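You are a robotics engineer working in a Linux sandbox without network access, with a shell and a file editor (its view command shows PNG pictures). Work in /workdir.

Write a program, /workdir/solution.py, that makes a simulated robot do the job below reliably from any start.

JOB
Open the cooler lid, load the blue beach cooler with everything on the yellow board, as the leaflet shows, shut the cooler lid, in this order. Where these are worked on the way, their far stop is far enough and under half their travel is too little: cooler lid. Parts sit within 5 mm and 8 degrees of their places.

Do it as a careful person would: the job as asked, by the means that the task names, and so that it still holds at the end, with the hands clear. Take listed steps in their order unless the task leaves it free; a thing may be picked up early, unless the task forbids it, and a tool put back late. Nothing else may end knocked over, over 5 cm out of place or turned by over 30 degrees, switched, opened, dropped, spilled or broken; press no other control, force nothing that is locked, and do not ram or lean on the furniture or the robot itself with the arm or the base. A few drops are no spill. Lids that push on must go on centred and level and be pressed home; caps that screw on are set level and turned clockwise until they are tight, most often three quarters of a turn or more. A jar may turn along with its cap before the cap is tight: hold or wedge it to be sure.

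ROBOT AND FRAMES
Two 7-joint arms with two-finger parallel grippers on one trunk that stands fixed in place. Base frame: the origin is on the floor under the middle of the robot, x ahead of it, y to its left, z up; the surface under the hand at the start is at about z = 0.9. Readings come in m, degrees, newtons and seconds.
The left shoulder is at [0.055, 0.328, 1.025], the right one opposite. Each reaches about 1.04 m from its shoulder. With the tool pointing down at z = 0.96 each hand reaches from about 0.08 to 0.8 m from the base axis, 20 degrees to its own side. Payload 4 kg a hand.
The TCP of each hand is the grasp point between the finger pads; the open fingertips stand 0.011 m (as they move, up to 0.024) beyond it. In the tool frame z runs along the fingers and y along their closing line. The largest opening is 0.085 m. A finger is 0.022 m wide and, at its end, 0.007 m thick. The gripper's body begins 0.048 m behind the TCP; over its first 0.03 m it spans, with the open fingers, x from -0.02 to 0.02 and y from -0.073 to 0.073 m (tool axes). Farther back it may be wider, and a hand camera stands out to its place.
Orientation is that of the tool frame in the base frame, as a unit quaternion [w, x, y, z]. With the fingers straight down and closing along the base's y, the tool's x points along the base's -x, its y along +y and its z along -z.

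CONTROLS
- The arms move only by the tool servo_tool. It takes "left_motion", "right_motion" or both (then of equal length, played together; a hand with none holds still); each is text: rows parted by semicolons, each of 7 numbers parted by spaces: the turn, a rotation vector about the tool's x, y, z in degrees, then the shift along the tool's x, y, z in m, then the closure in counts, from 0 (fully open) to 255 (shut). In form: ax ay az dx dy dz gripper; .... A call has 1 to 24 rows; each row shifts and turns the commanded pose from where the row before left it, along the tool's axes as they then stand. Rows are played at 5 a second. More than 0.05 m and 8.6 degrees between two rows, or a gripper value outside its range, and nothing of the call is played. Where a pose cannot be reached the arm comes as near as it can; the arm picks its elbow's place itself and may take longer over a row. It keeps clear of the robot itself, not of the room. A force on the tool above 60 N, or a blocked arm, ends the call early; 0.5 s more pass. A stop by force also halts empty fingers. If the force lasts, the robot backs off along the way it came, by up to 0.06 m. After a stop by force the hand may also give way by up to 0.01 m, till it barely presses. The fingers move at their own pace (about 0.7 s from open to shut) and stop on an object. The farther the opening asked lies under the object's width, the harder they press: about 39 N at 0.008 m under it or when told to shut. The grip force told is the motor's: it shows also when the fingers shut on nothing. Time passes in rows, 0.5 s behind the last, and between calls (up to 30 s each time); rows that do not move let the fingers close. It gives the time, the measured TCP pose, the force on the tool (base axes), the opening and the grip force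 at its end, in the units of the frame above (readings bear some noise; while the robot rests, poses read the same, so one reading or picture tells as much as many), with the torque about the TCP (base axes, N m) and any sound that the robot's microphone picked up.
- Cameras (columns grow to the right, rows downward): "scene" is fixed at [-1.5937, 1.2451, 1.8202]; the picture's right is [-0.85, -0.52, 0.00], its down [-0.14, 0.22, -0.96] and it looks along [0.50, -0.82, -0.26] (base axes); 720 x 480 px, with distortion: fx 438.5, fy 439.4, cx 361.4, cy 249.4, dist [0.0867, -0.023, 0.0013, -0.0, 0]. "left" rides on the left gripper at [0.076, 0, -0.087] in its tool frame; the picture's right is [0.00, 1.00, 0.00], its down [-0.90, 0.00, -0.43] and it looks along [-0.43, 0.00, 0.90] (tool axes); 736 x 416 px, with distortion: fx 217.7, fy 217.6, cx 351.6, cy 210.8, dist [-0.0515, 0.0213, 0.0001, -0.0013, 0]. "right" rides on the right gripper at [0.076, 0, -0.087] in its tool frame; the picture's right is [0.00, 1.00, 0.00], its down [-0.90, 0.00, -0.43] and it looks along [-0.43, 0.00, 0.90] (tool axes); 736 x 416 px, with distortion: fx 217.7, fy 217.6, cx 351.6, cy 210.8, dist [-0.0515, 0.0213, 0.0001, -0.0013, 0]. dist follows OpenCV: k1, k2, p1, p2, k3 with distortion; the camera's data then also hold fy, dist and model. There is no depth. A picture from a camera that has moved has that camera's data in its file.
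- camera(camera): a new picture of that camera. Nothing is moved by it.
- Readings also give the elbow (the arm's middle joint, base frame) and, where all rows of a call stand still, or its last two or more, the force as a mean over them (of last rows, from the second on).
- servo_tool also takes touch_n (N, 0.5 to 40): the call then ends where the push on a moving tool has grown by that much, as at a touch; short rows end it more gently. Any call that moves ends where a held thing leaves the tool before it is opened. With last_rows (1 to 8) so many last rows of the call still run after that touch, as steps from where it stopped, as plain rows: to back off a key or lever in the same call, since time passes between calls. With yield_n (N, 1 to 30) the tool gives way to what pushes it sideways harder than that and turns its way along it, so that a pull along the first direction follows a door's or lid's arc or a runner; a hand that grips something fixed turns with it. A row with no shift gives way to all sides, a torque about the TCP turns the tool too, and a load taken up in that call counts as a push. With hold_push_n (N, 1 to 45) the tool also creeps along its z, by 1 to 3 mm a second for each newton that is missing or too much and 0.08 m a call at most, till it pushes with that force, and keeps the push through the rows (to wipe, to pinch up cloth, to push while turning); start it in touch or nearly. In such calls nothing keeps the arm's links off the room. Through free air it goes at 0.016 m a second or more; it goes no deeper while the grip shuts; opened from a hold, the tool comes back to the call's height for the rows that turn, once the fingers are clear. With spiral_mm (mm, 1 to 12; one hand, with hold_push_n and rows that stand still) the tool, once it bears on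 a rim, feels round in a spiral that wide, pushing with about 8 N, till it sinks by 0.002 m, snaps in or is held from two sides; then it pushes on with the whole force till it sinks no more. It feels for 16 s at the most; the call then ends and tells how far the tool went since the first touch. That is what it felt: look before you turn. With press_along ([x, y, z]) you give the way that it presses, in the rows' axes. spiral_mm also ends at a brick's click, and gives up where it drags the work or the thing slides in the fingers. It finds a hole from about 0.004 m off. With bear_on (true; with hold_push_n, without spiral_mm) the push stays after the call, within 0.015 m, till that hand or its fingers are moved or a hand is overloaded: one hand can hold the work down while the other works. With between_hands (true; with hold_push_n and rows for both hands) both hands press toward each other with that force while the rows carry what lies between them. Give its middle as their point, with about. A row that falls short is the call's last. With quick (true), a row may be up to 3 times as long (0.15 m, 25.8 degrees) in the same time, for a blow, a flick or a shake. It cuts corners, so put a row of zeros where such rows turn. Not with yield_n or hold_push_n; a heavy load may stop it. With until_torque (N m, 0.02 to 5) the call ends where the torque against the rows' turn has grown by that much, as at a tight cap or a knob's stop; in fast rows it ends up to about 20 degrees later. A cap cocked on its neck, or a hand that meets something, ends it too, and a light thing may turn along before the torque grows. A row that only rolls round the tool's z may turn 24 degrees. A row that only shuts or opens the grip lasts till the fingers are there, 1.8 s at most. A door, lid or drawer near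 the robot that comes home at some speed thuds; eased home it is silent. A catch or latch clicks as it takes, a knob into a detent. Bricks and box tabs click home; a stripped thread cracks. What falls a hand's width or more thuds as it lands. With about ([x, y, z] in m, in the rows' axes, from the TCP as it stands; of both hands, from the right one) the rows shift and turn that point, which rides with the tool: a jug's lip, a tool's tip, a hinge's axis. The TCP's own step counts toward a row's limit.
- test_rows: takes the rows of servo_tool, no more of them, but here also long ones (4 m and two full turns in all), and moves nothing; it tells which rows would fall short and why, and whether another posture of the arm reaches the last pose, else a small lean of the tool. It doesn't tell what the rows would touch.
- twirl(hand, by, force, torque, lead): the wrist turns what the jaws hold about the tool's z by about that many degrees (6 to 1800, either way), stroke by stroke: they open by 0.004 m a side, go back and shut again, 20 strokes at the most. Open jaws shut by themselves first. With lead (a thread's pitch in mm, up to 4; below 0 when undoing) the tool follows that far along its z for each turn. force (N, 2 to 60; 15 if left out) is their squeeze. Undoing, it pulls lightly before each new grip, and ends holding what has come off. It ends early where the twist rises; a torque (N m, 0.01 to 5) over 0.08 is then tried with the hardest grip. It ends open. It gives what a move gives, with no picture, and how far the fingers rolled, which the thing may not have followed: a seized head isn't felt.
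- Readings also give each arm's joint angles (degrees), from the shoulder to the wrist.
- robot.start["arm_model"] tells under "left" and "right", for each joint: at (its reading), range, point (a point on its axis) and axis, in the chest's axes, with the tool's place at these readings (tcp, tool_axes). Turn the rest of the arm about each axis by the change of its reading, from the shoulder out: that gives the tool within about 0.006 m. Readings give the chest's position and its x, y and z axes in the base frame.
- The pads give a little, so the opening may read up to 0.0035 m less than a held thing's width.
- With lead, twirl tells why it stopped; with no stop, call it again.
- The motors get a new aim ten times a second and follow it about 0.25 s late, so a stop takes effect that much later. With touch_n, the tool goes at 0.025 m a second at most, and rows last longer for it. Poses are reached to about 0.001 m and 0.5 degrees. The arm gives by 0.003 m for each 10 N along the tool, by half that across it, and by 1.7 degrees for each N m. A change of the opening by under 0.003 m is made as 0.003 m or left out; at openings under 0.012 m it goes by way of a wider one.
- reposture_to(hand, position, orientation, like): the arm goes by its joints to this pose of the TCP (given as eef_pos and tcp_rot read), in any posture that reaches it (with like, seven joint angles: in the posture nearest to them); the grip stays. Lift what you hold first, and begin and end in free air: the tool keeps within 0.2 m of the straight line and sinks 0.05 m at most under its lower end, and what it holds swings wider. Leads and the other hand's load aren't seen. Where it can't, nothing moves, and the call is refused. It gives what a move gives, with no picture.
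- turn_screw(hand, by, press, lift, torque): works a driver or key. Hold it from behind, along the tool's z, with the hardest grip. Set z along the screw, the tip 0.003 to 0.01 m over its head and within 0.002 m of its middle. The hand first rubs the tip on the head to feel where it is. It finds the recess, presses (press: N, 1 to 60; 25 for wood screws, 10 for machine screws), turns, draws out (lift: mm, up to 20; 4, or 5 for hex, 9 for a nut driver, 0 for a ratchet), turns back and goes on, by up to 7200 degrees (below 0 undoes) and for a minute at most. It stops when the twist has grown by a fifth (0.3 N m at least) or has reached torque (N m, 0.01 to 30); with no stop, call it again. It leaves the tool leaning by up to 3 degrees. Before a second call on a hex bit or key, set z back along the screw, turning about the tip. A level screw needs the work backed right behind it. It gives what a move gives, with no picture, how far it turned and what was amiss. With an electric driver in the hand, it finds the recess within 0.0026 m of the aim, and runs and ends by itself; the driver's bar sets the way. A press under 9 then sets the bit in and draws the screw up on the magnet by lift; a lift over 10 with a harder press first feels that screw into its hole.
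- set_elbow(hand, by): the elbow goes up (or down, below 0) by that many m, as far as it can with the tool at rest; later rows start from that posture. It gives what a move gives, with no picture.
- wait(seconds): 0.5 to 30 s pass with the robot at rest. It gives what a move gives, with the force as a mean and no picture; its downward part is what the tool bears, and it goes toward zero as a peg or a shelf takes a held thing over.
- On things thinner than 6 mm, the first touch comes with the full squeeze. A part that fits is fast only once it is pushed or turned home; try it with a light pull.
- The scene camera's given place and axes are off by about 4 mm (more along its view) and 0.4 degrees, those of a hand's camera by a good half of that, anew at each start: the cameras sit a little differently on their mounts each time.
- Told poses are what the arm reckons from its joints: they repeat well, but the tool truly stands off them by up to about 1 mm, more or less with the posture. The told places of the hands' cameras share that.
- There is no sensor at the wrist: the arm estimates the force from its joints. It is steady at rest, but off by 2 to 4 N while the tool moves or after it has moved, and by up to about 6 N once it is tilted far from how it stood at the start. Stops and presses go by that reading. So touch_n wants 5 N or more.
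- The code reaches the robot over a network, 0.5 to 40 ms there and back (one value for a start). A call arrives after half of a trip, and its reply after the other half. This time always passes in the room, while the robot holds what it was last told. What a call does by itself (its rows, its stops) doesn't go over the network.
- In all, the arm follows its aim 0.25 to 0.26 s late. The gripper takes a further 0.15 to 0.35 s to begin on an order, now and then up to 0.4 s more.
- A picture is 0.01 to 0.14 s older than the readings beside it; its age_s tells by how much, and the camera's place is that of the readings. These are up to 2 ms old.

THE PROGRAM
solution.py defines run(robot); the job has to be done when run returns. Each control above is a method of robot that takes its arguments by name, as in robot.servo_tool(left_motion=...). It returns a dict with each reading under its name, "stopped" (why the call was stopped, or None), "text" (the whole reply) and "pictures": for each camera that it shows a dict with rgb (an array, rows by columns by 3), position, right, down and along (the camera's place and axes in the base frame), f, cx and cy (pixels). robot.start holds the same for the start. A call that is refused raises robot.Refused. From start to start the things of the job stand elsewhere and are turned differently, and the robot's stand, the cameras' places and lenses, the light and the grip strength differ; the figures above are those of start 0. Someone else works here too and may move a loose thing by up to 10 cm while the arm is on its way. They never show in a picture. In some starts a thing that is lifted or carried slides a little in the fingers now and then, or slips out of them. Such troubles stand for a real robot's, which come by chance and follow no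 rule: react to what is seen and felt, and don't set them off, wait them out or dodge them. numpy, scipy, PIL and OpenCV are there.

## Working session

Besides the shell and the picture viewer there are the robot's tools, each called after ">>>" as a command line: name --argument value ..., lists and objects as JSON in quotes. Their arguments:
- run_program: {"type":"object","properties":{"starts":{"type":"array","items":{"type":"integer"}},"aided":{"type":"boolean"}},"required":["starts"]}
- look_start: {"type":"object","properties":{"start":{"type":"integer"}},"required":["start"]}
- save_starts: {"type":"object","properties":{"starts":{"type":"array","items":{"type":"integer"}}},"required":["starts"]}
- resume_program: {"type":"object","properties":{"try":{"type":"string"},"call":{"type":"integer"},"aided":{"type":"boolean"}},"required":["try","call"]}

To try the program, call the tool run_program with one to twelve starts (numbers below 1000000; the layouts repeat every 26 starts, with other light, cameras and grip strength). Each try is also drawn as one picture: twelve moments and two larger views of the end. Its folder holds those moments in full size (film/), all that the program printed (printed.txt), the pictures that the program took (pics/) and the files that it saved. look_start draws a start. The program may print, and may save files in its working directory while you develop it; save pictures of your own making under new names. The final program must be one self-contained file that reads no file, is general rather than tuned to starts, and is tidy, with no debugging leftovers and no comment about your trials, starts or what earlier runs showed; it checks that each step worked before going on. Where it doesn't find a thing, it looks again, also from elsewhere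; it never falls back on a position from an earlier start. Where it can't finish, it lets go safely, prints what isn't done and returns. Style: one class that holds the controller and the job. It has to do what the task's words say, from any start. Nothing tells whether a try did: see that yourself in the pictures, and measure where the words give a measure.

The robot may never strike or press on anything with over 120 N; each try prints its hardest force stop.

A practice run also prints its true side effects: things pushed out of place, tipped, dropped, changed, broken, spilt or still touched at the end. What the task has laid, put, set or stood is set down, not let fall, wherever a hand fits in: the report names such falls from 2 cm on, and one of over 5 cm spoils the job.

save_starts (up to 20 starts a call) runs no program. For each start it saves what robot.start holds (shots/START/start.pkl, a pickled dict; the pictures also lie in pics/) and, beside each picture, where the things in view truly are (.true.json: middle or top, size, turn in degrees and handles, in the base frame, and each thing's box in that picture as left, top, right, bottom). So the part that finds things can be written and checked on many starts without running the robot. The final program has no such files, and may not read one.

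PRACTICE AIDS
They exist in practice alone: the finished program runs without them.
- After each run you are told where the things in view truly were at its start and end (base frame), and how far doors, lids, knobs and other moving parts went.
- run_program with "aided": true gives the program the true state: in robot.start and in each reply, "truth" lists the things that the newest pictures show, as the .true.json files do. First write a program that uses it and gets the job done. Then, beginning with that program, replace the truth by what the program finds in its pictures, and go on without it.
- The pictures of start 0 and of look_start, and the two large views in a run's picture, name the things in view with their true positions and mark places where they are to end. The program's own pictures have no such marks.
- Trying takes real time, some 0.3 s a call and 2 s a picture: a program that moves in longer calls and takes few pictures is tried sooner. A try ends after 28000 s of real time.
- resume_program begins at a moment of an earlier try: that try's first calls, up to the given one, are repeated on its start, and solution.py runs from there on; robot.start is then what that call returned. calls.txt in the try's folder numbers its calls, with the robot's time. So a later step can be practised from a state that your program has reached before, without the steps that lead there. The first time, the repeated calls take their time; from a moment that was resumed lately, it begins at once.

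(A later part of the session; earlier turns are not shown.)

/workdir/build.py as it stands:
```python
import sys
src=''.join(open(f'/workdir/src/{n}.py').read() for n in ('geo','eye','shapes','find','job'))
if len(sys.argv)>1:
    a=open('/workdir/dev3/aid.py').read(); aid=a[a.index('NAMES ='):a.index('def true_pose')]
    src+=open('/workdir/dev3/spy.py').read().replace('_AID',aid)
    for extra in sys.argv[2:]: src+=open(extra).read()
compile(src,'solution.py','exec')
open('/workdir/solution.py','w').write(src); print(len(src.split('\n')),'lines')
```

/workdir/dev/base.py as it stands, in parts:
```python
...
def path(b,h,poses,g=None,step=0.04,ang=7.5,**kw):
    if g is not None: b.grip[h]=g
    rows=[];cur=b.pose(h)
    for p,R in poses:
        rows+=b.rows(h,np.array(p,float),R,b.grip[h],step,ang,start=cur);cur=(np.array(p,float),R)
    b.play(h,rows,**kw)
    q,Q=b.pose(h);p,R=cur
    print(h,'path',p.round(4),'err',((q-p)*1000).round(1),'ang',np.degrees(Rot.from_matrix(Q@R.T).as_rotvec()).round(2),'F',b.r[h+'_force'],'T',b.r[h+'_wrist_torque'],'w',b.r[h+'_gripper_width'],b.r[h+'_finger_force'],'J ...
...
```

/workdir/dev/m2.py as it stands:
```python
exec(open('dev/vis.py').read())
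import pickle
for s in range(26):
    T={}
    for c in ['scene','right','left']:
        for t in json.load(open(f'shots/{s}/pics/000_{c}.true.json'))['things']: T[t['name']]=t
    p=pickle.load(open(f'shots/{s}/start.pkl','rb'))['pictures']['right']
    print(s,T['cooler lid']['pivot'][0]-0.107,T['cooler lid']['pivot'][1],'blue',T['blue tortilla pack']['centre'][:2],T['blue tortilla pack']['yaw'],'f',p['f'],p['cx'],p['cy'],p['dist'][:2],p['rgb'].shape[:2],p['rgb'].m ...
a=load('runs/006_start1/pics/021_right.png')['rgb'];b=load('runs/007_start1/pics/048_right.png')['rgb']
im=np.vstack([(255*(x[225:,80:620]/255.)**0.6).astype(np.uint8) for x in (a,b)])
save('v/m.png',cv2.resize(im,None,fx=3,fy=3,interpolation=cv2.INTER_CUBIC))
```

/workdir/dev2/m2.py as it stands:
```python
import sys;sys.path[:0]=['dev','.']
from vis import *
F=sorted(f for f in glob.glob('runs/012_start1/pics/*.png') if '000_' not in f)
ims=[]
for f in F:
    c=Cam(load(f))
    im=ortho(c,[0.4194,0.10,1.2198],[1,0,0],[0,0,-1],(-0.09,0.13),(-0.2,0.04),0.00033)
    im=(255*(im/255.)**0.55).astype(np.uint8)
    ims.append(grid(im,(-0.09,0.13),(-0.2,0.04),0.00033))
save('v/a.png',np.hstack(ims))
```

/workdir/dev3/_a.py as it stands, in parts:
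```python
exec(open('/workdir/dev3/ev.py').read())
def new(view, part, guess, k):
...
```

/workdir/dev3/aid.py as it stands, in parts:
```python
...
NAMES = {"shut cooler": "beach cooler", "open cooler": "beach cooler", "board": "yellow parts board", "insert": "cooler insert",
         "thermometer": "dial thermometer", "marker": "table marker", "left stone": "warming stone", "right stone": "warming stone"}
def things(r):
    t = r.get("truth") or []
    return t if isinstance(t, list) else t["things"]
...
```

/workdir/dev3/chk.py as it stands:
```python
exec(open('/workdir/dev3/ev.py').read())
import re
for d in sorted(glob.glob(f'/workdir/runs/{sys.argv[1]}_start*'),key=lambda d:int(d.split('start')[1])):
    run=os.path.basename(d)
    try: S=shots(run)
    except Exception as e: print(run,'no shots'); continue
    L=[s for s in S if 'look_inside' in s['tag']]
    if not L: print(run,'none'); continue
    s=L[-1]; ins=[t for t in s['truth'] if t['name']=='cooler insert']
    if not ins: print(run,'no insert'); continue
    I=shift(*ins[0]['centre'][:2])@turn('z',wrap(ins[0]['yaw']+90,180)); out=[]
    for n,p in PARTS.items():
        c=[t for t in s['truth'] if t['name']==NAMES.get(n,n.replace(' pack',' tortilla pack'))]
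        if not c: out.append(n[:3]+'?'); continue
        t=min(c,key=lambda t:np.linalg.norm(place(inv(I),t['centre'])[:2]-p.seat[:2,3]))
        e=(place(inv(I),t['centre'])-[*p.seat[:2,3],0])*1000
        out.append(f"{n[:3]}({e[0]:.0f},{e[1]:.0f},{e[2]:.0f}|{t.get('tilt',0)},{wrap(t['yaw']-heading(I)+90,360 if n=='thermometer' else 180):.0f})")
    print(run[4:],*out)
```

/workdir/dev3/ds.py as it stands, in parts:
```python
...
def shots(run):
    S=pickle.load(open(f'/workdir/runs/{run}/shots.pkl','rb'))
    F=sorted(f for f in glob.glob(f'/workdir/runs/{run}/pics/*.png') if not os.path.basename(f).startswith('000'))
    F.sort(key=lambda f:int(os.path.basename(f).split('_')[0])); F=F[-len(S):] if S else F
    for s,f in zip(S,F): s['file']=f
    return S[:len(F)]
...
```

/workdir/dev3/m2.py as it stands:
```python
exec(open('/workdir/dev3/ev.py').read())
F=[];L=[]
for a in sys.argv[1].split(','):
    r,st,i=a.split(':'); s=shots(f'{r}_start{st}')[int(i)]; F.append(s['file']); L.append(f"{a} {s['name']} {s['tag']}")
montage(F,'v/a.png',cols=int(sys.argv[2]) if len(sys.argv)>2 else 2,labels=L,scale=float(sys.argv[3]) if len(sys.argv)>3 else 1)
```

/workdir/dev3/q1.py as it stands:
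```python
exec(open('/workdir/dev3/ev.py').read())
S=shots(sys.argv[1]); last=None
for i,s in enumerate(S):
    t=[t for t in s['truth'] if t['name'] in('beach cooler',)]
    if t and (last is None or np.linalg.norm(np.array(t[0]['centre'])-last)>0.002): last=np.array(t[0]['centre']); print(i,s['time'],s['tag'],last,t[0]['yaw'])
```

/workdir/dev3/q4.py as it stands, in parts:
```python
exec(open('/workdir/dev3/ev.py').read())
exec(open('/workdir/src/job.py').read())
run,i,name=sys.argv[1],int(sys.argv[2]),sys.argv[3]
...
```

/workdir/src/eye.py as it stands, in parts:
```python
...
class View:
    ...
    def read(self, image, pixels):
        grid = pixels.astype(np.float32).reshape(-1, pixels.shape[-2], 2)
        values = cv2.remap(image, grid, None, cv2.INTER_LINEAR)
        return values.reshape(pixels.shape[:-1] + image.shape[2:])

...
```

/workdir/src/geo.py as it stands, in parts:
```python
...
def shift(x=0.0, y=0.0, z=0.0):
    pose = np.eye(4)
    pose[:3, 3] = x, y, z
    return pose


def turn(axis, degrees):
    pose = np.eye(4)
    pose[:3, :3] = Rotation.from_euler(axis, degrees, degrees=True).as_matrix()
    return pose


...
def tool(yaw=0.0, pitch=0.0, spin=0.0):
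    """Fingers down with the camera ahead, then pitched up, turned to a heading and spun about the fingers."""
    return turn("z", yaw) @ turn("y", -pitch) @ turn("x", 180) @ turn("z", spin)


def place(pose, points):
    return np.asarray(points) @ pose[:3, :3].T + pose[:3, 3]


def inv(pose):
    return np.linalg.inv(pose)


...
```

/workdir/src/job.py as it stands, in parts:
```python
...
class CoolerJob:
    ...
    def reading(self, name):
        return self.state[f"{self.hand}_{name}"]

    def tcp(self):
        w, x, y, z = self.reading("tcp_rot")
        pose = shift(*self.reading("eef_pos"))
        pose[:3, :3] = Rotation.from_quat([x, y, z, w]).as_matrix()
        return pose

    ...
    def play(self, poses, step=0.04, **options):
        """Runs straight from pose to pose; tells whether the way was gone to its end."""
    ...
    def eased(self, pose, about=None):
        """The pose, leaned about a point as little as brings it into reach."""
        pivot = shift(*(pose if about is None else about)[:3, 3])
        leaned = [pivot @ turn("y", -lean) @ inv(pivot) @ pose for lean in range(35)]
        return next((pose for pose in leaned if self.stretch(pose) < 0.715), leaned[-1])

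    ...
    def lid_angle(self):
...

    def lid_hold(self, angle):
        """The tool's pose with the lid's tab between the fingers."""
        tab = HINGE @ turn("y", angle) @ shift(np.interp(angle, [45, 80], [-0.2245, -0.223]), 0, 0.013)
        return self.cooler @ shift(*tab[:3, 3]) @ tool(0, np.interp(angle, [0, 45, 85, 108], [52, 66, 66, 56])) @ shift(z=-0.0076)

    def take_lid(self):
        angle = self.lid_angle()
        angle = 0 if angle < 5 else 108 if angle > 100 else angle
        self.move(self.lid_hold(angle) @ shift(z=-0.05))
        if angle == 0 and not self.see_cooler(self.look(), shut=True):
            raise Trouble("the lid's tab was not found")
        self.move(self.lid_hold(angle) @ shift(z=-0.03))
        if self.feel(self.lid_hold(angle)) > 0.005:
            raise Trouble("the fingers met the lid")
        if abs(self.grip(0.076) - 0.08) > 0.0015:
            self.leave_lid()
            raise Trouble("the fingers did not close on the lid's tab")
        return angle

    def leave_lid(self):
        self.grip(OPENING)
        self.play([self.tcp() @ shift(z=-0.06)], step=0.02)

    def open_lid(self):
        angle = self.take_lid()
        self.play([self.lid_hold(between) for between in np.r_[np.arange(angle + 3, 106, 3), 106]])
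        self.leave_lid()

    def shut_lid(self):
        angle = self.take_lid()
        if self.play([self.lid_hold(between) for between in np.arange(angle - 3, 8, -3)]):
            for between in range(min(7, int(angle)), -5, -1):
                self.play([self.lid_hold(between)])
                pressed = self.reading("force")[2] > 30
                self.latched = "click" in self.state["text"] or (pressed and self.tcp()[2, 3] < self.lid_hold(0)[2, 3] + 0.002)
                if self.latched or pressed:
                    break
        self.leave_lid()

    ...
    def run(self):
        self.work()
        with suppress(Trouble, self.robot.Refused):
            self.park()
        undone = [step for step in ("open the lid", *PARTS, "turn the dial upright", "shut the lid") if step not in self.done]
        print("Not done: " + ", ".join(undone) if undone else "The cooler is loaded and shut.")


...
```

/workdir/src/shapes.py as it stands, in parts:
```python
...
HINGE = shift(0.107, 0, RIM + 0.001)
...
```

```bash
cd /workdir; python3 dev3/q1.py 043_start81 | tail -12; grep -n "STEP shut" -A 22 runs/043_start81/log.txt | cut -c1-260; grep -n "STEP right stone" -A 32 runs/043_start85/log.txt | cut -c1-230; python3 dev3/m2.py 043:85:16,043:85:18,043:85:19,043:85:20,043:81:76,043:81:75 2 1
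```

```text
1 24.7 lid_angle<lid_angle [ 0.705 -0.255  0.982] -90.0
3 48.1 lid_angle<lid_angle [ 0.74  -0.254  0.983] -90.0
439: 687.2 STEP shut the lid
440- 689.7 move travel r [ 0.541 -0.252  1.205] e [ 0.6 -1.   0.3] F [0.8, 1.3, -1.8] w 0.0853 0.1 J [ 11 -11  -7 117  50  21 -58] 
441- 689.7   LOOK 76 shut the lid lid_angle<lid_angle
442- 689.7      lid 108
443- 692.5 move take_lid r [ 0.879 -0.255  1.307] e [-0.9  0.   0.1] F [-0.4, 0.1, -1.6] w 0.0853 0.0 J [ 7 44 -5 17 12 64 -9] 
444- 694.0 move take_lid r [ 0.896 -0.255  1.296] e [ 0.6 -1.  -0.5] F [-0.1, -0.2, -1.5] w 0.0853 0.1 J [ 7 50 -4  8 12 67 -8] 
445- 695.4 feel take_lid r [ 0.92  -0.255  1.279] e [-13.9  -0.1   6.2] F [0.0, -0.5, -1.9] w 0.0853 0.1 J [ 7 53 -3  2 11 69 -7]  right hand out of reach, approached as far as the arm can: row 4 (row 4: joint 4 at its end (1 is at the shoulder); short by 0.00
446- 696.7 feel take_lid r [ 0.92  -0.255  1.279] e [-8.9  0.8  1.6] F [-1.1, -0.1, -1.6] w 0.0853 0.1 J [ 7 54 -3  2 10 68 -7]  right hand out of reach, approached as far as the arm can: row 3 (row 3: joint 4 at its end (1 is at the shoulder); short by 0.005 
447- 696.7 TROUBLE the fingers met the lid ['take_lid']
448- 698.0 back_off back_off r [ 0.912 -0.254  1.321] e [ 0.7 -1.   0.3] F [-0.7, 0.1, -3.1] w 0.0853 0.0 J [  7  42  -2  26  12  47 -11] 
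449- 698.7 grip back_off r [ 0.912 -0.255  1.321] e [-0.1  0.   0.2] F [-0.8, 0.1, -3.2] w 0.0853 0.0 J [  7  42  -2  26  12  47 -11] 
450- 701.7 move travel r [ 0.539 -0.232  1.206] e [-0.  -1.4 -1.3] F [-0.3, 0.6, -0.1] w 0.0853 0.1 J [ 32 -11   6 117  63  27 -73] 
451- 701.7   LOOK 77 shut the lid lid_angle<lid_angle
452- 701.7      lid 108
453- 705.5 move take_lid r [ 0.881 -0.255  1.307] e [ 0.   0.  -0.8] F [0.3, 0.3, -1.6] w 0.0853 0.0 J [ 8 45  6 16  2 64 -7] 
454- 706.4 move take_lid r [ 0.897 -0.256  1.296] e [-0.8 -0.3 -1.1] F [-1.0, 1.3, -1.3] w 0.0853 0.1 J [ 8 52  7  2  1 70 -7] 
455- 708.0 feel take_lid r [ 0.922 -0.256  1.279] e [-19.5   0.7  10.5] F [0.2, 1.6, -1.8] w 0.0853 0.1 J [ 8 53 10  2 -3 70 -7]  right hand out of reach, approached as far as the arm can: row 3 (row 3: joint 4 at its end (1 is at the shoulder); short by 0.006
456- 709.2 feel take_lid r [ 0.922 -0.256  1.279] e [-12.4  -0.6   4.5] F [-1.0, 1.7, -2.0] w 0.0853 0.0 J [ 7 53 14  2 -7 69 -6]  right hand out of reach, approached as far as the arm can: row 3 (row 3: joint 4 at its end (1 is at the shoulder); short by 0.00
457- 709.2 TROUBLE the fingers met the lid ['take_lid']
458- 710.7 back_off back_off r [ 0.91  -0.256  1.324] e [-0.4  0.4  0.5] F [0.0, 2.9, -2.9] w 0.0853 0.1 J [12 41 15 30 -4 44 -6] 
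459- 711.4 grip back_off r [ 0.909 -0.256  1.324] e [ 0.1  0.1 -0.3] F [-0.2, 2.9, -2.9] w 0.0853 0.0 J [12 41 15 30 -5 44 -6] 
460- 714.7 move travel r [ 0.541 -0.212  1.206] e [-0.1 -1.5 -2.1] F [1.0, 1.3, -2.3] w 0.0853 0.0 J [ 62 -10  27 117  72  36 -81] 
461- 714.7   LOOK 78 shut the lid lid_angle<lid_angle
77: 144.6 STEP right stone
78- 147.3 move travel r [ 0.257 -0.193  1.131] e [-0.4  0.7  0.3] F [0.8, 1.3, 0.3] w 0.085 0.0 J [ 13 -26 -17 112  -2  74 -30] 
79- 147.3   LOOK 15 right stone see_standing<see_standing
80- 147.3      standing right stone [0.335, -0.177, 0.965] -90.0 0 err [-0.2 -0.5  0.7] 0
81- 150.9 move swing r [ 0.335 -0.166  1.082] e [ 0.   0.5 -0.9] F [-0.4, 2.9, 1.4] w 0.085 0.1 J [ -86  -33 -100   87   -5   94 -103] 
82- 150.9   LOOK 16 right stone see_standing<see_standing
83- 150.9      standing right stone [0.335, -0.177, 0.965] -90.0 0 err [-0.8 -0.5  0.7] 1
84- 152.2 move pick r [ 0.334 -0.166  1.057] e [-0.4 -0.6  1.2] F [1.9, 1.3, 0.9] w 0.0554 0.1 J [ -85  -34 -101   91   -5   89 -105] 
85- 154.3 feel take r [ 0.334 -0.166  1.022] e [ 0.4 -0.1 -1. ] F [1.3, 1.7, 0.5] w 0.0554 0.1 J [ -87  -37 -102   95   -8   84 -104] 
86- 156.1 grip take r [ 0.334 -0.166  1.021] e [0.1 0.3 0.5] F [3.4, 1.9, 1.5] w 0.032 36.0 J [ -87  -36 -102   95   -8   84 -104] 
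87- 157.7 move take r [ 0.335 -0.165  1.067] e [-0.3 -0.  -0.3] F [-1.1, 2.1, -1.3] w 0.032 35.0 J [ -86  -34 -100   90   -5   91 -103] 
88- 158.8 move load_stone r [ 0.579 -0.135  1.204] e [-244.3  -30.8  -38.8] F [1.7, 3.0, 2.2] w 0.0 27.8 J [ -88  -29  -99   74   -1  107 -101] stopped in row 4 (right hand): the held thing left the tool; the commanded pose is now
89- 158.8 TROUBLE the part slipped out of the fingers ['load_stone', 'move', 'play', 'play']
90- 159.6 grip back_off r [ 0.334 -0.165  1.165] e [ 0.1 -0.1  0.2] F [2.3, 3.1, 2.5] w 0.0 27.9 J [ -88  -29  -99   74   -1  107 -101] 
91- 160.7 back_off back_off r [ 0.334 -0.165  1.205] e [ 0.  -0.3  0.2] F [1.3, 1.5, 1.3] w 0.0 27.5 J [-91 -29 -99  66   0 113 -98] 
92- 162.4 grip back_off r [ 0.334 -0.166  1.205] e [0. 0. 0.] F [1.3, 1.5, 1.3] w 0.085 0.1 J [-91 -29 -99  66   0 113 -98] 
93- 165.0 unwind limber r [ 0.35 -0.28  1.26] e [ 0.1 -0.6  0.3] F [2.6, 0.3, 0.1] w 0.085 0.0 J [-48 -14 -38  77 -11  99 -80] 
94- 171.8 move travel r [ 0.541 -0.056  1.175] e [-0.6  0.2 -1.9] F [-0.2, 1.7, 1.6] w 0.085 0.0 J [ 18  21 -33  65  29  80 -47] 
95- 171.8   LOOK 17 right stone look_inside<is_loaded
96- 174.3 move travel r [0.284 0.002 1.22 ] e [-1.3 -0.1  0.3] F [1.2, 1.2, 0.3] w 0.085 0.1 J [ 39   8 -40  72  27  96 -74] 
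97- 174.3   LOOK 18 right stone survey<locate
98- 178.9 move travel r [ 0.285 -0.148  1.22 ] e [ 0.7 -0.2  0.8] F [-0.8, 1.3, 0.9] w 0.085 0.1 J [ 25 -14 -22  89  11  88 -45] 
99- 178.9   LOOK 19 right stone survey<locate
100- 182.4 move travel r [ 0.161 -0.148  1.13 ] e [-0.6 -0.9 -0.4] F [0.6, 0.6, -2.2] w 0.085 0.1 J [ 28 -31 -26 112  -1  79 -55] 
101- 182.4   LOOK 20 right stone see_standing<see_standing
102- 182.4 TROUBLE the right stone is no longer where it was ['load_stone', 'pick', 'see_standing', 'see_standing']
103- 183.8 back_off back_off r [ 0.161 -0.149  1.17 ] e [0.5 0.2 0. ] F [-1.1, 1.3, -0.7] w 0.085 0.0 J [ 28 -30 -25 104  -1  85 -54] 
104- 184.5 grip back_off r [ 0.161 -0.148  1.17 ] e [0.1 0.1 0.2] F [-1.0, 1.3, -0.7] w 0.085 0.0 J [ 28 -30 -25 104  -1  85 -54] 
105- 187.4 move travel r [ 0.541 -0.056  1.176] e [ 0.3  1.3 -1.3] F [-0.9, 1.3, 1.1] w 0.085 0.0 J [ 24  20 -22  65  24  78 -44] 
106- 187.4   LOOK 21 right stone look_inside<is_loaded
107- 189.9 move travel r [0.284 0.002 1.22 ] e [-1.4 -0.5  0.3] F [0.7, 3.5, 0.7] w 0.085 0.1 J [ 46   7 -31  72  25  95 -72] 
108- 189.9   LOOK 22 right stone survey<locate
109- 194.4 move travel r [ 0.285 -0.148  1.22 ] e [ 1.1  0.1 -0.8] F [-0.8, 3.2, 0.4] w 0.085 0.0 J [ 34 -13 -16  89  13  89 -48] 
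```

View /workdir/v/a.png

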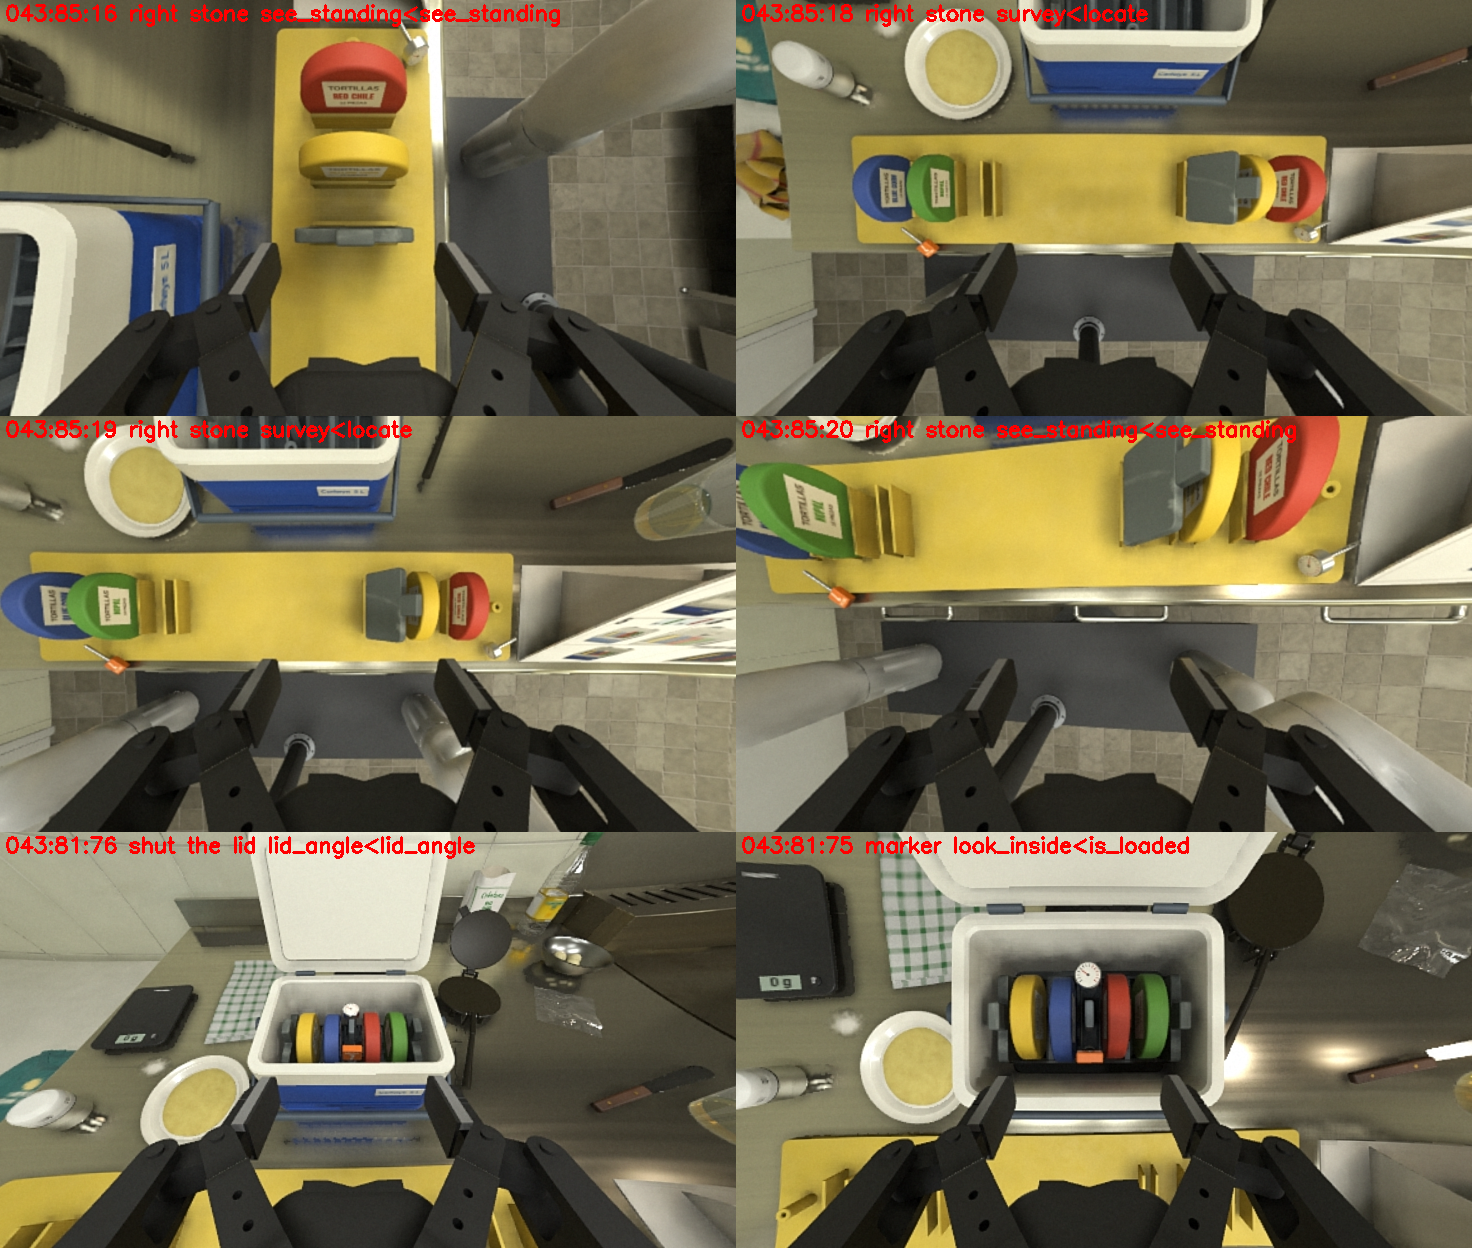

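```bash
cd /workdir; head -20 runs/043_start81/log.txt | cut -c1-300; for r in 041 043; do for d in runs/${r}_*; do echo $d $(python3 dev3/q1.py $(basename $d) | tr '\n' ';' | cut -c1-200); done; done
```

```text
   0.0 STEP open the lid
   1.9 unwind park l [0.35 0.35 1.26] e [ 0.1 -0.2  0.2] F [-1.2, 1.6, -1.6] w 0.0853 0.1 J [ 84 -26  42  79  28 106 149] 
  11.4 unwind limber r [ 0.35 -0.28  1.26] e [ 0.   0.4 -0.1] F [0.4, 0.3, 0.9] w 0.0853 0.1 J [ -85   19 -130   77   26  103  144] 
  21.8 move travel r [ 0.36 -0.2   1.27] e [-0.3  0.2 -1.2] F [-1.8, -1.7, -1.4] w 0.0853 0.1 J [ -6 -27 -26  97   4  66 -22] 
  21.8   LOOK 0 open the lid search_cooler<lid_angle
  24.7 move travel r [ 0.508 -0.255  1.205] e [0.5 0.2 0.9] F [-0.5, -0.4, -1.0] w 0.0853 0.1 J [-17 -18 -26 120  14  16 -24] 
  24.7   LOOK 1 open the lid lid_angle<lid_angle
  24.7      lid 0
  26.2 move take_lid r [ 0.543 -0.255  1.114] e [ 0.9 -0.6  0.4] F [-0.7, 0.2, -1.7] w 0.0853 0.0 J [-38  -5 -50 120  29  14 -39] 
  26.2   LOOK 2 open the lid take_lid<open_lid
  27.3 move take_lid r [ 0.559 -0.255  1.102] e [ 0.1  0.3 -0.3] F [-1.6, 1.2, -0.9] w 0.0853 0.0 J [-46   0 -61 119  53  16 -61] 
  29.4 feel take_lid r [ 0.582 -0.255  1.084] e [-0.3  0.2 -0.5] F [-0.9, 0.4, -1.1] w 0.0853 0.1 J [-40   9 -60 118  76  22 -82] 
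  30.6 grip take_lid r [ 0.582 -0.255  1.083] e [-0.2  0.2  0.5] F [-1.4, -0.4, 0.0] w 0.0799 21.3 J [-40   9 -60 118  75  22 -81] 
  39.5 open_lid insist r [ 0.88  -0.256  1.281] e [-2.  -0.5  9.1] F [-0.2, -0.3, 5.6] w 0.0799 21.8 J [ -7  46 -61  32  66  60 -25] 
  42.2 grip leave_lid r [ 0.878 -0.256  1.29 ] e [0.  0.2 0.3] F [0.1, 0.6, -0.6] w 0.0853 0.1 J [ -8  45 -61  34  66  58 -26] 
  43.5 leave_lid open_lid r [ 0.827 -0.256  1.321] e [ 3.6 -0.1 -6.3] F [0.2, 2.1, -2.0] w 0.0853 0.0 J [-11  40 -61  39  63  62 -28] 
  48.1 move travel r [ 0.506 -0.255  1.205] e [-0.1  0.9 -0.5] F [-1.4, -0.1, -1.7] w 0.0853 0.0 J [-103   20 -141  120   76   42  -78] 
  48.1   LOOK 3 open the lid lid_angle<lid_angle
  48.1      lid 112
  51.5 move travel r [ 0.655 -0.254  1.177] e [-1.  -0.8  0.2] F [-0.9, 0.1, -1.3] w 0.0853 0.1 J [-22  34 -68  59  46  84 -33] 
runs/041_start40 0 22.0 search_cooler<lid_angle [ 0.605 -0.205 0.982] -90.0;3 43.9 lid_angle<lid_angle [ 0.609 -0.202 0.982] -90.0;71 611.2 lid_angle<lid_angle [ 0.607 -0.201 0.982] -91.0;
runs/041_start44 0 21.1 search_cooler<lid_angle [ 0.605 -0.055 0.982] -90.0;3 53.0 lid_angle<lid_angle [ 0.61 -0.057 0.982] -90.0;57 548.9 lid_angle<lid_angle [ 0.607 -0.057 0.982] -90.0;
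runs/041_start50 0 22.2 search_cooler<lid_angle [ 0.605 -0.205 0.982] -90.0;3 44.6 lid_angle<lid_angle [ 0.62 -0.201 0.982] -91.0;57 526.4 lid_angle<lid_angle [ 0.616 -0.201 0.982] -91.0;
runs/041_start53 0 21.4 search_cooler<lid_angle [ 0.605 -0.205 0.982] -90.0;3 44.0 lid_angle<lid_angle [ 0.608 -0.204 0.982] -90.0;57 500.6 lid_angle<lid_angle [ 0.605 -0.203 0.982] -91.0;
runs/041_start54 0 21.3 search_cooler<lid_angle [ 0.605 -0.105 0.982] -90.0;3 52.2 lid_angle<lid_angle [ 0.607 -0.106 0.982] -90.0;62 588.0 lid_angle<lid_angle [ 0.604 -0.107 0.982] -90.0;
runs/041_start60 0 21.5 search_cooler<lid_angle [ 0.655 -0.205 0.982] -90.0;
runs/041_start61 1 24.3 lid_angle<lid_angle [ 0.705 -0.255 0.982] -90.0;3 45.5 lid_angle<lid_angle [ 0.709 -0.257 0.982] -90.0;
runs/041_start67 0 22.2 search_cooler<lid_angle [ 0.605 -0.205 0.982] -90.0;70 626.2 lid_angle<lid_angle [ 0.603 -0.203 0.982] -90.0;
runs/043_start81 1 24.7 lid_angle<lid_angle [ 0.705 -0.255 0.982] -90.0;3 48.1 lid_angle<lid_angle [ 0.74 -0.254 0.983] -90.0;
runs/043_start82 0 21.5 search_cooler<lid_angle [ 0.655 -0.205 0.982] -90.0;3 44.2 lid_angle<lid_angle [ 0.655 -0.208 0.982] -90.0;
runs/043_start83 0 21.1 search_cooler<lid_angle [ 0.655 -0.055 0.982] -90.0;3 53.0 lid_angle<lid_angle [ 0.661 -0.056 0.982] -90.0;57 540.4 lid_angle<lid_angle [ 0.658 -0.056 0.982] -90.0;
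runs/043_start85 0 21.1 search_cooler<lid_angle [ 0.605 -0.055 0.982] -90.0;
runs/043_start86 0 21.7 search_cooler<lid_angle [ 0.655 -0.205 0.982] -90.0;3 45.0 lid_angle<lid_angle [ 0.658 -0.201 0.982] -91.0;63 592.6 lid_angle<lid_angle [ 0.656 -0.201 0.982] -91.0;
runs/043_start88 0 20.9 search_cooler<lid_angle [ 0.605 -0.205 0.982] -90.0;3 42.7 lid_angle<lid_angle [ 0.609 -0.2 0.982] -91.0;58 531.1 lid_angle<lid_angle [ 0.604 -0.201 0.982] -92.0;
runs/043_start89 0 21.0 search_cooler<lid_angle [ 0.605 -0.105 0.982] -90.0;3 51.2 lid_angle<lid_angle [ 0.609 -0.11 0.982] -90.0;
runs/043_start91 0 21.3 search_cooler<lid_angle [ 0.605 -0.105 0.982] -90.0;3 51.7 lid_angle<lid_angle [ 0.604 -0.102 0.982] -90.0;
runs/043_start92 0 21.2 search_cooler<lid_angle [ 0.605 -0.205 0.982] -90.0;3 43.2 lid_angle<lid_angle [ 0.613 -0.206 0.982] -90.0;63 538.8 lid_angle<lid_angle [ 0.609 -0.207 0.982] -90.0;
```

```bash
cd /workdir; cat > dev3/x7.py <<'E'
def practice(j):
    angle = j.take_lid()
    A = np.r_[np.arange(angle + 3, 106, 3), 106]
    for k in range(0, len(A), 4):
        j.play([j.lid_hold(a) for a in A[k:k+4]]); a = A[k:k+4][-1]
        T = things(j.robot.camera(camera="scene"))
        print(a, ((j.tcp()[:3,3]-j.lid_hold(a)[:3,3])*1000).round(1), j.reading("force"), j.reading("wrist_torque"), [(t["centre"], t.get("tilt")) for t in T if t["name"] in ("beach cooler", "cooler lid")])
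    print(j.cooler[:3,3])
E
python3 dev3/res.py 043_start81 1 dev3/x7.py; grep -n "def things" -A6 dev3/aid.py
```

```text
5:def things(r):
6-    t = r.get("truth") or []
7-    return t if isinstance(t, list) else t["things"]
8-def true_pose(name, ts, near=None, board=None):
9-    c = [t for t in ts if t["name"] == NAMES.get(name, name.replace(" pack", " tortilla pack"))]
10-    if "cooler" in name and not c:
11-        c = [dict(centre=[t["pivot"][0] - 0.107, t["pivot"][1], 0], yaw=-90) for t in ts if t["name"] == "cooler lid"]Traceback (most recent call last):
  File "/workdir/dev3/res.py", line 15, in <module>
    j.cooler, j.board, j.nest = (np.array(a) for a in {[s[k].tolist() for k in ('cooler','board','nest')]})
                                                        ^^^^^^^^^^^
AttributeError: 'NoneType' object has no attribute 'tolist'
```

```bash
cd /workdir; sed -i "s/(np.array(a) for a in {\[s\[k\].tolist() for k in/(a and np.array(a) for a in {[None if s[k] is None else s[k].tolist() for k in/" dev3/res.py; python3 dev3/res.py 043_start81 1 dev3/x7.py
```

```text
1434 lines
/workdir/runs/043_start81/pics/010_right.png 24.7 lid_angle<lid_angle
8 24.7 s camera
```

>>> resume_program --try "043_start81" --call 8 --aided true

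```text
start 81: the program ran to its end; ended at 46 s after 26 calls; force stops 0; side effects: cooler lid is still touched; picture: runs/044_start81/film.png
truly, at the start (base frame, m): cooler lid middle [0.703, -0.255, 1.078], turned to -0.0 degrees (shut 0.0, open 108.0); cooler insert middle [0.437, -0.173, 0.973], turned -90.0 degrees; warming stone middle [0.436, 0.007, 0.965], turned -90.0 degrees; warming stone middle [0.439, -0.353, 0.965], turned -90.0 degrees; yellow tortilla pack middle [0.439, -0.428, 0.965], turned -90.0 degrees; blue tortilla pack middle [0.435, 0.162, 0.965], turned -90.0 degrees; red tortilla pack middle [0.44, -0.508, 0.965], turned -90.0 degrees; green tortilla pack middle [0.436, 0.082, 0.965], turned -90.0 degrees; dial thermometer middle [0.345, -0.439, 0.928], turned -152.0 degrees; table marker middle [0.371, 0.205, 0.918], turned -46.0 degrees; cooler handle middle [0.607, -0.255, 1.0], turned to 112.0 degrees (shut 112.0, open 0.0); yellow parts board middle [0.437, -0.173, 0.922], turned -90.0 degrees; dial middle [0.64, 0.29, 0.948], turned to 0.0 degrees (shut 0.0, open 355.0); kitchen timer middle [0.64, 0.29, 0.917], turned -100.0 degrees; beach cooler middle [0.705, -0.255, 0.982], turned -90.0 degrees; middle drawer middle [0.469, -0.368, 0.754], slid to 0.0 (shut 0.0, open 0.38)
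truly, at the end (base frame, m): cooler lid middle [0.875, -0.255, 1.172], turned to 97.8 degrees (shut 0.0, open 108.0); cooler insert middle [0.437, -0.173, 0.973], turned -90.0 degrees; warming stone middle [0.436, 0.007, 0.965], turned -90.0 degrees; warming stone middle [0.439, -0.353, 0.965], turned -90.0 degrees; yellow tortilla pack middle [0.439, -0.428, 0.965], turned -90.0 degrees; blue tortilla pack middle [0.435, 0.162, 0.965], turned -90.0 degrees; red tortilla pack middle [0.44, -0.508, 0.965], turned -90.0 degrees; green tortilla pack middle [0.436, 0.082, 0.965], turned -90.0 degrees; dial thermometer middle [0.345, -0.439, 0.928], turned -152.0 degrees; table marker middle [0.371, 0.205, 0.918], turned -46.0 degrees; beach cooler middle [0.741, -0.253, 0.983], turned -91.0 degrees; cooler handle middle [0.643, -0.252, 1.001], turned to 112.0 degrees (shut 112.0, open 0.0); pot holder middle [1.002, -0.283, 0.905], its own corners [[0.928, -0.178, 0.905], [0.898, -0.351, 0.904], [1.072, -0.384, 0.905], [1.102, -0.21, 0.904]], 100% lying open; press lever middle [0.759, -0.509, 0.939], turned to 183.0 degrees (shut 0.0, open 183.0)
truly, parts that move: cooler lid turns from 0 (shut) to 108 (open) degrees: -0 at the start, -0 to 97.8 on the way, 97.8 at the end; cooler handle turns from 112 (shut) to 0 (open) degrees: 112 at the start, 112 to 112 on the way, 112 at the end; dial turns from 0 (shut) to 355 (open) degrees: 0 at the start, 0 to 0 on the way, 0 at the end; middle drawer slides from 0 (shut) to 380 (open) mm: 0 at the start, 0 to 0 on the way, 0 at the end; press lever turns from 0 (shut) to 183 (open) degrees: 183 at the start, 183 to 183 on the way, 183 at the end
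12 [ 0.5  0.7 -0.3] [0.4, 3.5, -3.8] [-0.08, 0.02, 0.12] [([0.71, -0.255, 1.101], None), ([0.706, -0.255, 0.982], 0)]
24 [ 0.  -0.9  0.2] [1.1, 0.9, -3.7] [0.29, -0.09, 0.2] [([0.718, -0.257, 1.123], None), ([0.705, -0.256, 0.982], 0)]
36 [ 0.2 -0.4 -0.4] [1.1, 0.1, -5.2] [0.14, -0.21, 0.19] [([0.732, -0.256, 1.141], None), ([0.704, -0.256, 0.982], 0)]
48 [-0.1  0.5 -0.1] [0.6, -1.2, -5.0] [0.41, -0.06, 0.32] [([0.748, -0.256, 1.157], None), ([0.701, -0.255, 0.982], 0)]
60 [-0.9  0.5  2.5] [0.8, 2.4, -5.6] [0.01, 0.33, 0.01] [([0.767, -0.255, 1.17], None), ([0.699, -0.255, 0.983], 0)]
72 [ 0.5 -1.3 -0.1] [-0.8, 1.3, -6.3] [-0.16, 0.17, 0.17] [([0.792, -0.257, 1.174], None), ([0.703, -0.256, 0.982], 0)]
84 [-0.1  0.5  0.4] [-1.3, 0.2, -7.4] [-0.04, -0.22, 0.61] [([0.829, -0.255, 1.178], None), ([0.733, -0.254, 0.984], 1)]
96 [-1.3  0.3  3.1] [-3.3, -0.8, -0.9] [-0.26, -0.2, 0.37] [([0.857, -0.255, 1.175], None), ([0.741, -0.253, 0.983], 0)]
106 [-1.7 -0.1  9.4] [0.2, -0.2, 10.0] [-0.15, -0.07, 0.51] [([0.875, -0.255, 1.172], None), ([0.741, -0.253, 0.983], 0)]
[ 7.06135649e-01 -2.55346413e-01  5.60016494e-05]
```

```bash
cd /workdir; python3 - <<'E'
s=open('src/job.py').read()
old=s[s.index("    def lid_hold(self, angle):"):s.index("    def take_lid(self):")]
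new='''    def lid_hold(self, angle, inward=0.0):
        """The tool's pose with the lid's tab between the fingers."""
        radius = np.interp(angle, [45, 80], [0.2245, 0.223]) - inward
        tab = self.cooler @ shift(*place(HINGE @ turn("y", angle), [-radius, 0, 0.013]))
        return self.eased(tab @ tool(0, np.interp(angle, [0, 45, 85, 108], [52, 66, 66, 56])) @ shift(z=-0.0076), tab)

'''
s=s.replace(old,new)
old=s[s.index("    def open_lid(self):"):s.index("    def shut_lid(self):")]
new='''    def open_lid(self):
        """Swings the lid back, bearing a little toward its hinge so that the empty cooler is not lifted."""
        angles = np.r_[np.arange(self.take_lid() + 3, 106, 3), 106]
        self.play([self.lid_hold(angle, np.interp(angle, [30, 65], [0, 0.004])) for angle in angles])
        self.leave_lid()

'''
s=s.replace(old,new)
open('src/job.py','w').write(s)
E
cat > dev3/x7.py <<'E'
def practice(j):
    angle = j.take_lid()
    A = np.r_[np.arange(angle + 3, 106, 3), 106]
    H = lambda a: j.lid_hold(a, np.interp(a, [30, 65], [0, 0.004]))
    for k in range(0, len(A), 4):
        j.play([H(a) for a in A[k:k+4]]); a = A[k:k+4][-1]
        T = things(j.robot.camera(camera="scene"))
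        print(a, ((j.tcp()[:3,3]-H(a)[:3,3])*1000).round(1), j.reading("force"), [(t["centre"], t.get("tilt")) for t in T if t["name"] in ("beach cooler",)])
    j.leave_lid(); print(j.lid_angle()); j.shut_lid(); print(j.latched, j.lid_angle(), j.cooler[:3,3])
E
python3 dev3/res.py 043_start81 1 dev3/x7.py
```

```text
1437 lines
/workdir/runs/043_start81/pics/010_right.png 24.7 lid_angle<lid_angle
8 24.7 s camera
```

>>> resume_program --try "043_start81" --call 8 --aided true

```text
start 81: the program ran to its end; ended at 80 s after 49 calls; force stops 0; side effects: none; picture: runs/045_start81/film.png
truly, at the start (base frame, m): cooler lid middle [0.703, -0.255, 1.078], turned to -0.0 degrees (shut 0.0, open 108.0); cooler insert middle [0.437, -0.173, 0.973], turned -90.0 degrees; warming stone middle [0.436, 0.007, 0.965], turned -90.0 degrees; warming stone middle [0.439, -0.353, 0.965], turned -90.0 degrees; yellow tortilla pack middle [0.439, -0.428, 0.965], turned -90.0 degrees; blue tortilla pack middle [0.435, 0.162, 0.965], turned -90.0 degrees; red tortilla pack middle [0.44, -0.508, 0.965], turned -90.0 degrees; green tortilla pack middle [0.436, 0.082, 0.965], turned -90.0 degrees; dial thermometer middle [0.345, -0.439, 0.928], turned -152.0 degrees; table marker middle [0.371, 0.205, 0.918], turned -46.0 degrees; cooler handle middle [0.607, -0.255, 1.0], turned to 112.0 degrees (shut 112.0, open 0.0); yellow parts board middle [0.437, -0.173, 0.922], turned -90.0 degrees; dial middle [0.64, 0.29, 0.948], turned to 0.0 degrees (shut 0.0, open 355.0); kitchen timer middle [0.64, 0.29, 0.917], turned -100.0 degrees; beach cooler middle [0.705, -0.255, 0.982], turned -90.0 degrees; middle drawer middle [0.469, -0.368, 0.754], slid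 to 0.0 (shut 0.0, open 0.38)
truly, at the end (base frame, m): cooler lid middle [0.713, -0.257, 1.078], turned to -0.0 degrees (shut 0.0, open 108.0); cooler insert middle [0.437, -0.173, 0.973], turned -90.0 degrees; warming stone middle [0.436, 0.007, 0.965], turned -90.0 degrees; warming stone middle [0.439, -0.353, 0.965], turned -90.0 degrees; yellow tortilla pack middle [0.439, -0.428, 0.965], turned -90.0 degrees; blue tortilla pack middle [0.435, 0.162, 0.965], turned -90.0 degrees; red tortilla pack middle [0.44, -0.508, 0.965], turned -90.0 degrees; green tortilla pack middle [0.436, 0.082, 0.965], turned -90.0 degrees; dial thermometer middle [0.345, -0.439, 0.928], turned -152.0 degrees; table marker middle [0.371, 0.205, 0.918], turned -46.0 degrees; cooler handle middle [0.617, -0.26, 1.0], turned to 112.0 degrees (shut 112.0, open 0.0); beach cooler middle [0.715, -0.257, 0.982], turned -88.0 degrees; yellow parts board middle [0.437, -0.173, 0.922], turned -90.0 degrees; press lever middle [0.759, -0.509, 0.939], turned to 183.0 degrees (shut 0.0, open 183.0)
truly, parts that move: cooler lid turns from 0 (shut) to 108 (open) degrees: -0 at the start, -0 to 108 on the way, -0 at the end; cooler handle turns from 112 (shut) to 0 (open) degrees: 112 at the start, 112 to 112 on the way, 112 at the end; dial turns from 0 (shut) to 355 (open) degrees: 0 at the start, 0 to 0 on the way, 0 at the end; middle drawer slides from 0 (shut) to 380 (open) mm: 0 at the start, 0 to 0 on the way, 0 at the end; press lever turns from 0 (shut) to 183 (open) degrees: 183 at the start, 183 to 183 on the way, 183 at the end
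12 [0.9 0.3 0.1] [-1.3, 1.0, -5.5] [([0.708, -0.255, 0.982], 0)]
24 [-0.6 -0.7 -0.6] [0.1, 0.2, -4.5] [([0.707, -0.255, 0.982], 0)]
36 [ 0.3 -0.3  0.6] [1.5, 1.5, -6.3] [([0.706, -0.255, 0.982], 0)]
48 [-1.4 -0.1  0.3] [-1.7, 1.1, -3.4] [([0.706, -0.255, 0.982], 0)]
60 [0.4 0.6 0.2] [-1.9, 2.2, -1.2] [([0.712, -0.255, 0.982], 0)]
72 [0.  0.  1.1] [-2.7, 2.0, -0.1] [([0.718, -0.257, 0.982], 0)]
84 [-0.8  0.8  3.2] [-2.7, 1.5, 3.9] [([0.718, -0.257, 0.982], 0)]
96 [-1.   1.3  5.1] [-2.7, 0.8, 7.1] [([0.718, -0.257, 0.982], 0)]
106 [-1.1  2.2  6.5] [4.1, 5.8, 14.7] [([0.718, -0.257, 0.982], 0)]
107.99999999999999
True 9.9476723999109e-17 [ 7.16184025e-01 -2.57359653e-01 -2.16726994e-04]
```

```bash
cd /workdir; sed -i 's/np.interp(angle, \[30, 65\], \[0, 0.004\])/np.interp(angle, [55, 78], [0, 0.004])/' src/job.py; cat > dev3/q6.py <<'E'
# outcome of every slip
exec(open('/workdir/dev3/ev.py').read())
import re
seen=set(); starts=set()
for d in sorted(glob.glob('/workdir/runs/0*')):
    run=os.path.basename(d)
    if not os.path.exists(d+'/log.txt') or not os.path.exists(d+'/shots.pkl') or int(run[:3])<int(sys.argv[1]): continue
    L=open(d+'/log.txt').read().split('\n')
    if not any('STEP open' in l for l in L): continue
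    starts.add(run.split('start')[1]); step=''; n=-1
    for k,l in enumerate(L):
        if 'STEP' in l: step=l.split('STEP ')[1]
        if 'LOOK' in l: n=int(l.split()[2])
        if 'grip take' in l: t0=float(l.split()[0])
        if 'left the tool' in l:
            S=shots(run); key=NAMES.get(step,step.replace(' pack',' tortilla pack')); res=None
            def tr(s):
                c=[t for t in s['truth'] if t['name']==key]
                if 'stone' in step: c=[t for t in c if not (t['centre'][2]>0.985 and abs(t['centre'][0]-s['cooler'][0,3])<0.01 and not t['tilt'])]; c=sorted(c,key=lambda t:-abs(t['tilt'])*1000+(-1 if 'left' in step else 1)*t['centre'][1])
                return c[0] if c else None
            for s in S[n+1:n+5]:
                t=tr(s)
                if t and s['board'] is not None: res=(place(inv(s['board']),t['centre']).round(3).tolist(),t['yaw'],t['tilt']); break
            done='loaded and shut' in open(d+'/printed.txt').read()
            print(run,step,f"{float(l.split()[0])-t0:.1f}s",l.split()[2],res,done)
print(len(starts))
E
python3 dev3/q6.py 20
```

```text
021_start0 left stone 1.5s take ([-0.0, 0.181, 0.963], -91.0, 0) True
022_start19 marker 2.2s load_pin ([-0.003, 0.096, 0.918], 9.0, 90) True
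022_start20 thermometer 11.4s lower ([0.34, -0.068, 1.0], 128.0, 2) True
026_start21 insert 2.5s take ([-0.012, -0.026, 0.967], -180.0, 3) False
026_start21 right stone 1.6s take ([0.001, -0.179, 0.965], -89.0, 0) False
026_start21 blue pack 3.3s load_pack ([0.0, 0.312, 0.965], -88.0, 25) False
026_start5 yellow pack 3.0s load_pack ([-0.004, -0.256, 0.966], -91.0, 0) True
029_start9 yellow pack 1.7s take ([-0.015, -0.255, 0.964], -91.0, 0) True
031_start26 shut the lid 1.2s back_off None False
031_start26 shut the lid 1.1s back_off None False
031_start26 shut the lid 1.4s back_off None False
031_start26 shut the lid 1.3s back_off None False
031_start44 yellow pack 3.0s load_pack ([-0.037, -0.21, 0.957], -112.0, 90) False
033_start61 thermometer 2.7s lay_out ([-0.002, -0.371, 0.939], -173.0, 180) False
041_start54 marker 1.7s take ([-0.023, 0.408, 0.917], 9.0, 90) True
041_start67 right stone 1.3s take ([-0.001, -0.178, 0.964], -90.0, 0) True
043_start81 right stone 1.5s take ([-0.001, -0.179, 0.964], -90.0, 0) False
043_start81 marker 3.3s lay_out ([-0.028, 0.226, 0.947], -18.0, 87) False
043_start81 marker 3.9s load_pin ([0.001, 0.073, 0.917], -165.0, 90) False
043_start82 insert 2.1s take ([-0.001, -0.001, 0.972], -90.0, 0) True
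043_start85 right stone 2.7s load_stone ([-0.001, -0.209, 0.981], -90.0, 39) False
043_start86 marker 3.1s load_pin ([-0.036, 0.095, 0.918], 15.0, 90) True
043_start92 marker 5.5s lay_out ([-0.002, 0.1, 0.918], 8.0, 90) True
54
```

```bash
cd /workdir; python3 dev3/chk.py 043; python3 build.py spy
```

```text
start81 ins(0,0,979|0,0) lef(-1,1,991|0,0) rig(-3,-0,991|0,-1) yel(2,1,991|0,0) blu(-3,-1,991|0,0) gre(1,-1,991|0,0) red(2,2,991|0,0) the(0,0,1002|2,0) mar(-1,0,1009|2,-1)
start82 ins(0,0,979|0,0) lef(1,0,991|0,0) rig(1,0,991|0,0) yel(2,-1,991|0,0) blu(2,-0,991|0,0) gre(2,-0,991|0,0) red(0,0,991|0,0) the(-0,0,1002|2,1) mar(1,1,1009|0,0)
start83 ins(0,-0,979|0,0) lef(3,-1,991|0,0) rig(0,-1,991|0,0) yel(4,-1,991|0,0) blu(4,-2,991|0,0) gre(1,-1,991|0,0) red(1,0,991|0,0) the(1,0,1002|2,0) mar(-0,-1,1009|2,-1)
start85 ins(0,0,979|0,0) lef(-1,-1,991|0,0) rig(-1,218,991|0,0) yel(-271,-278,966|4,0) blu(-275,359,965|0,0) gre(-274,392,965|0,0) red(-270,-241,965|0,0) the(-389,-373,928|90,-63) mar(-324,387,923|112,32)
start86 ins(0,0,979|0,0) lef(1,2,991|0,0) rig(0,1,991|0,0) yel(1,1,991|0,0) blu(1,-1,991|0,0) gre(1,0,991|0,0) red(1,1,991|0,0) the(-0,0,1002|0,1) mar(1,0,1009|0,0)
start88 ins(0,0,979|0,0) lef(0,-0,991|0,0) rig(2,0,991|0,0) yel(2,-0,991|0,0) blu(2,-1,991|0,0) gre(2,-0,991|0,0) red(0,-1,991|0,1) the(1,1,1002|2,1) mar(-0,-1,1009|2,0)
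start89 ins(-0,0,979|0,0) lef(2,-1,991|0,0) rig(1,0,991|0,0) yel(1,-1,991|0,0) blu(2,-1,991|0,0) gre(-0,-1,991|0,0) red(0,0,991|0,0) the(-0,-1,1002|1,1) mar(-0,-1,1009|2,0)
start91 ins(0,0,979|0,0) lef(0,1,991|0,0) rig(0,1,991|0,0) yel(0,-1,991|0,0) blu(0,-3,991|0,0) gre(0,-1,991|0,0) red(-1,1,991|0,0) the(0,-1,1002|2,2) mar(0,0,1009|0,0)
start92 ins(0,0,979|0,0) lef(1,0,991|0,1) rig(2,0,991|0,0) yel(2,0,991|0,0) blu(1,-1,991|0,0) gre(-3,1,991|0,0) red(-1,0,991|0,0) the(0,1,1002|2,4) mar(1,0,1009|1,0)
1409 lines
```

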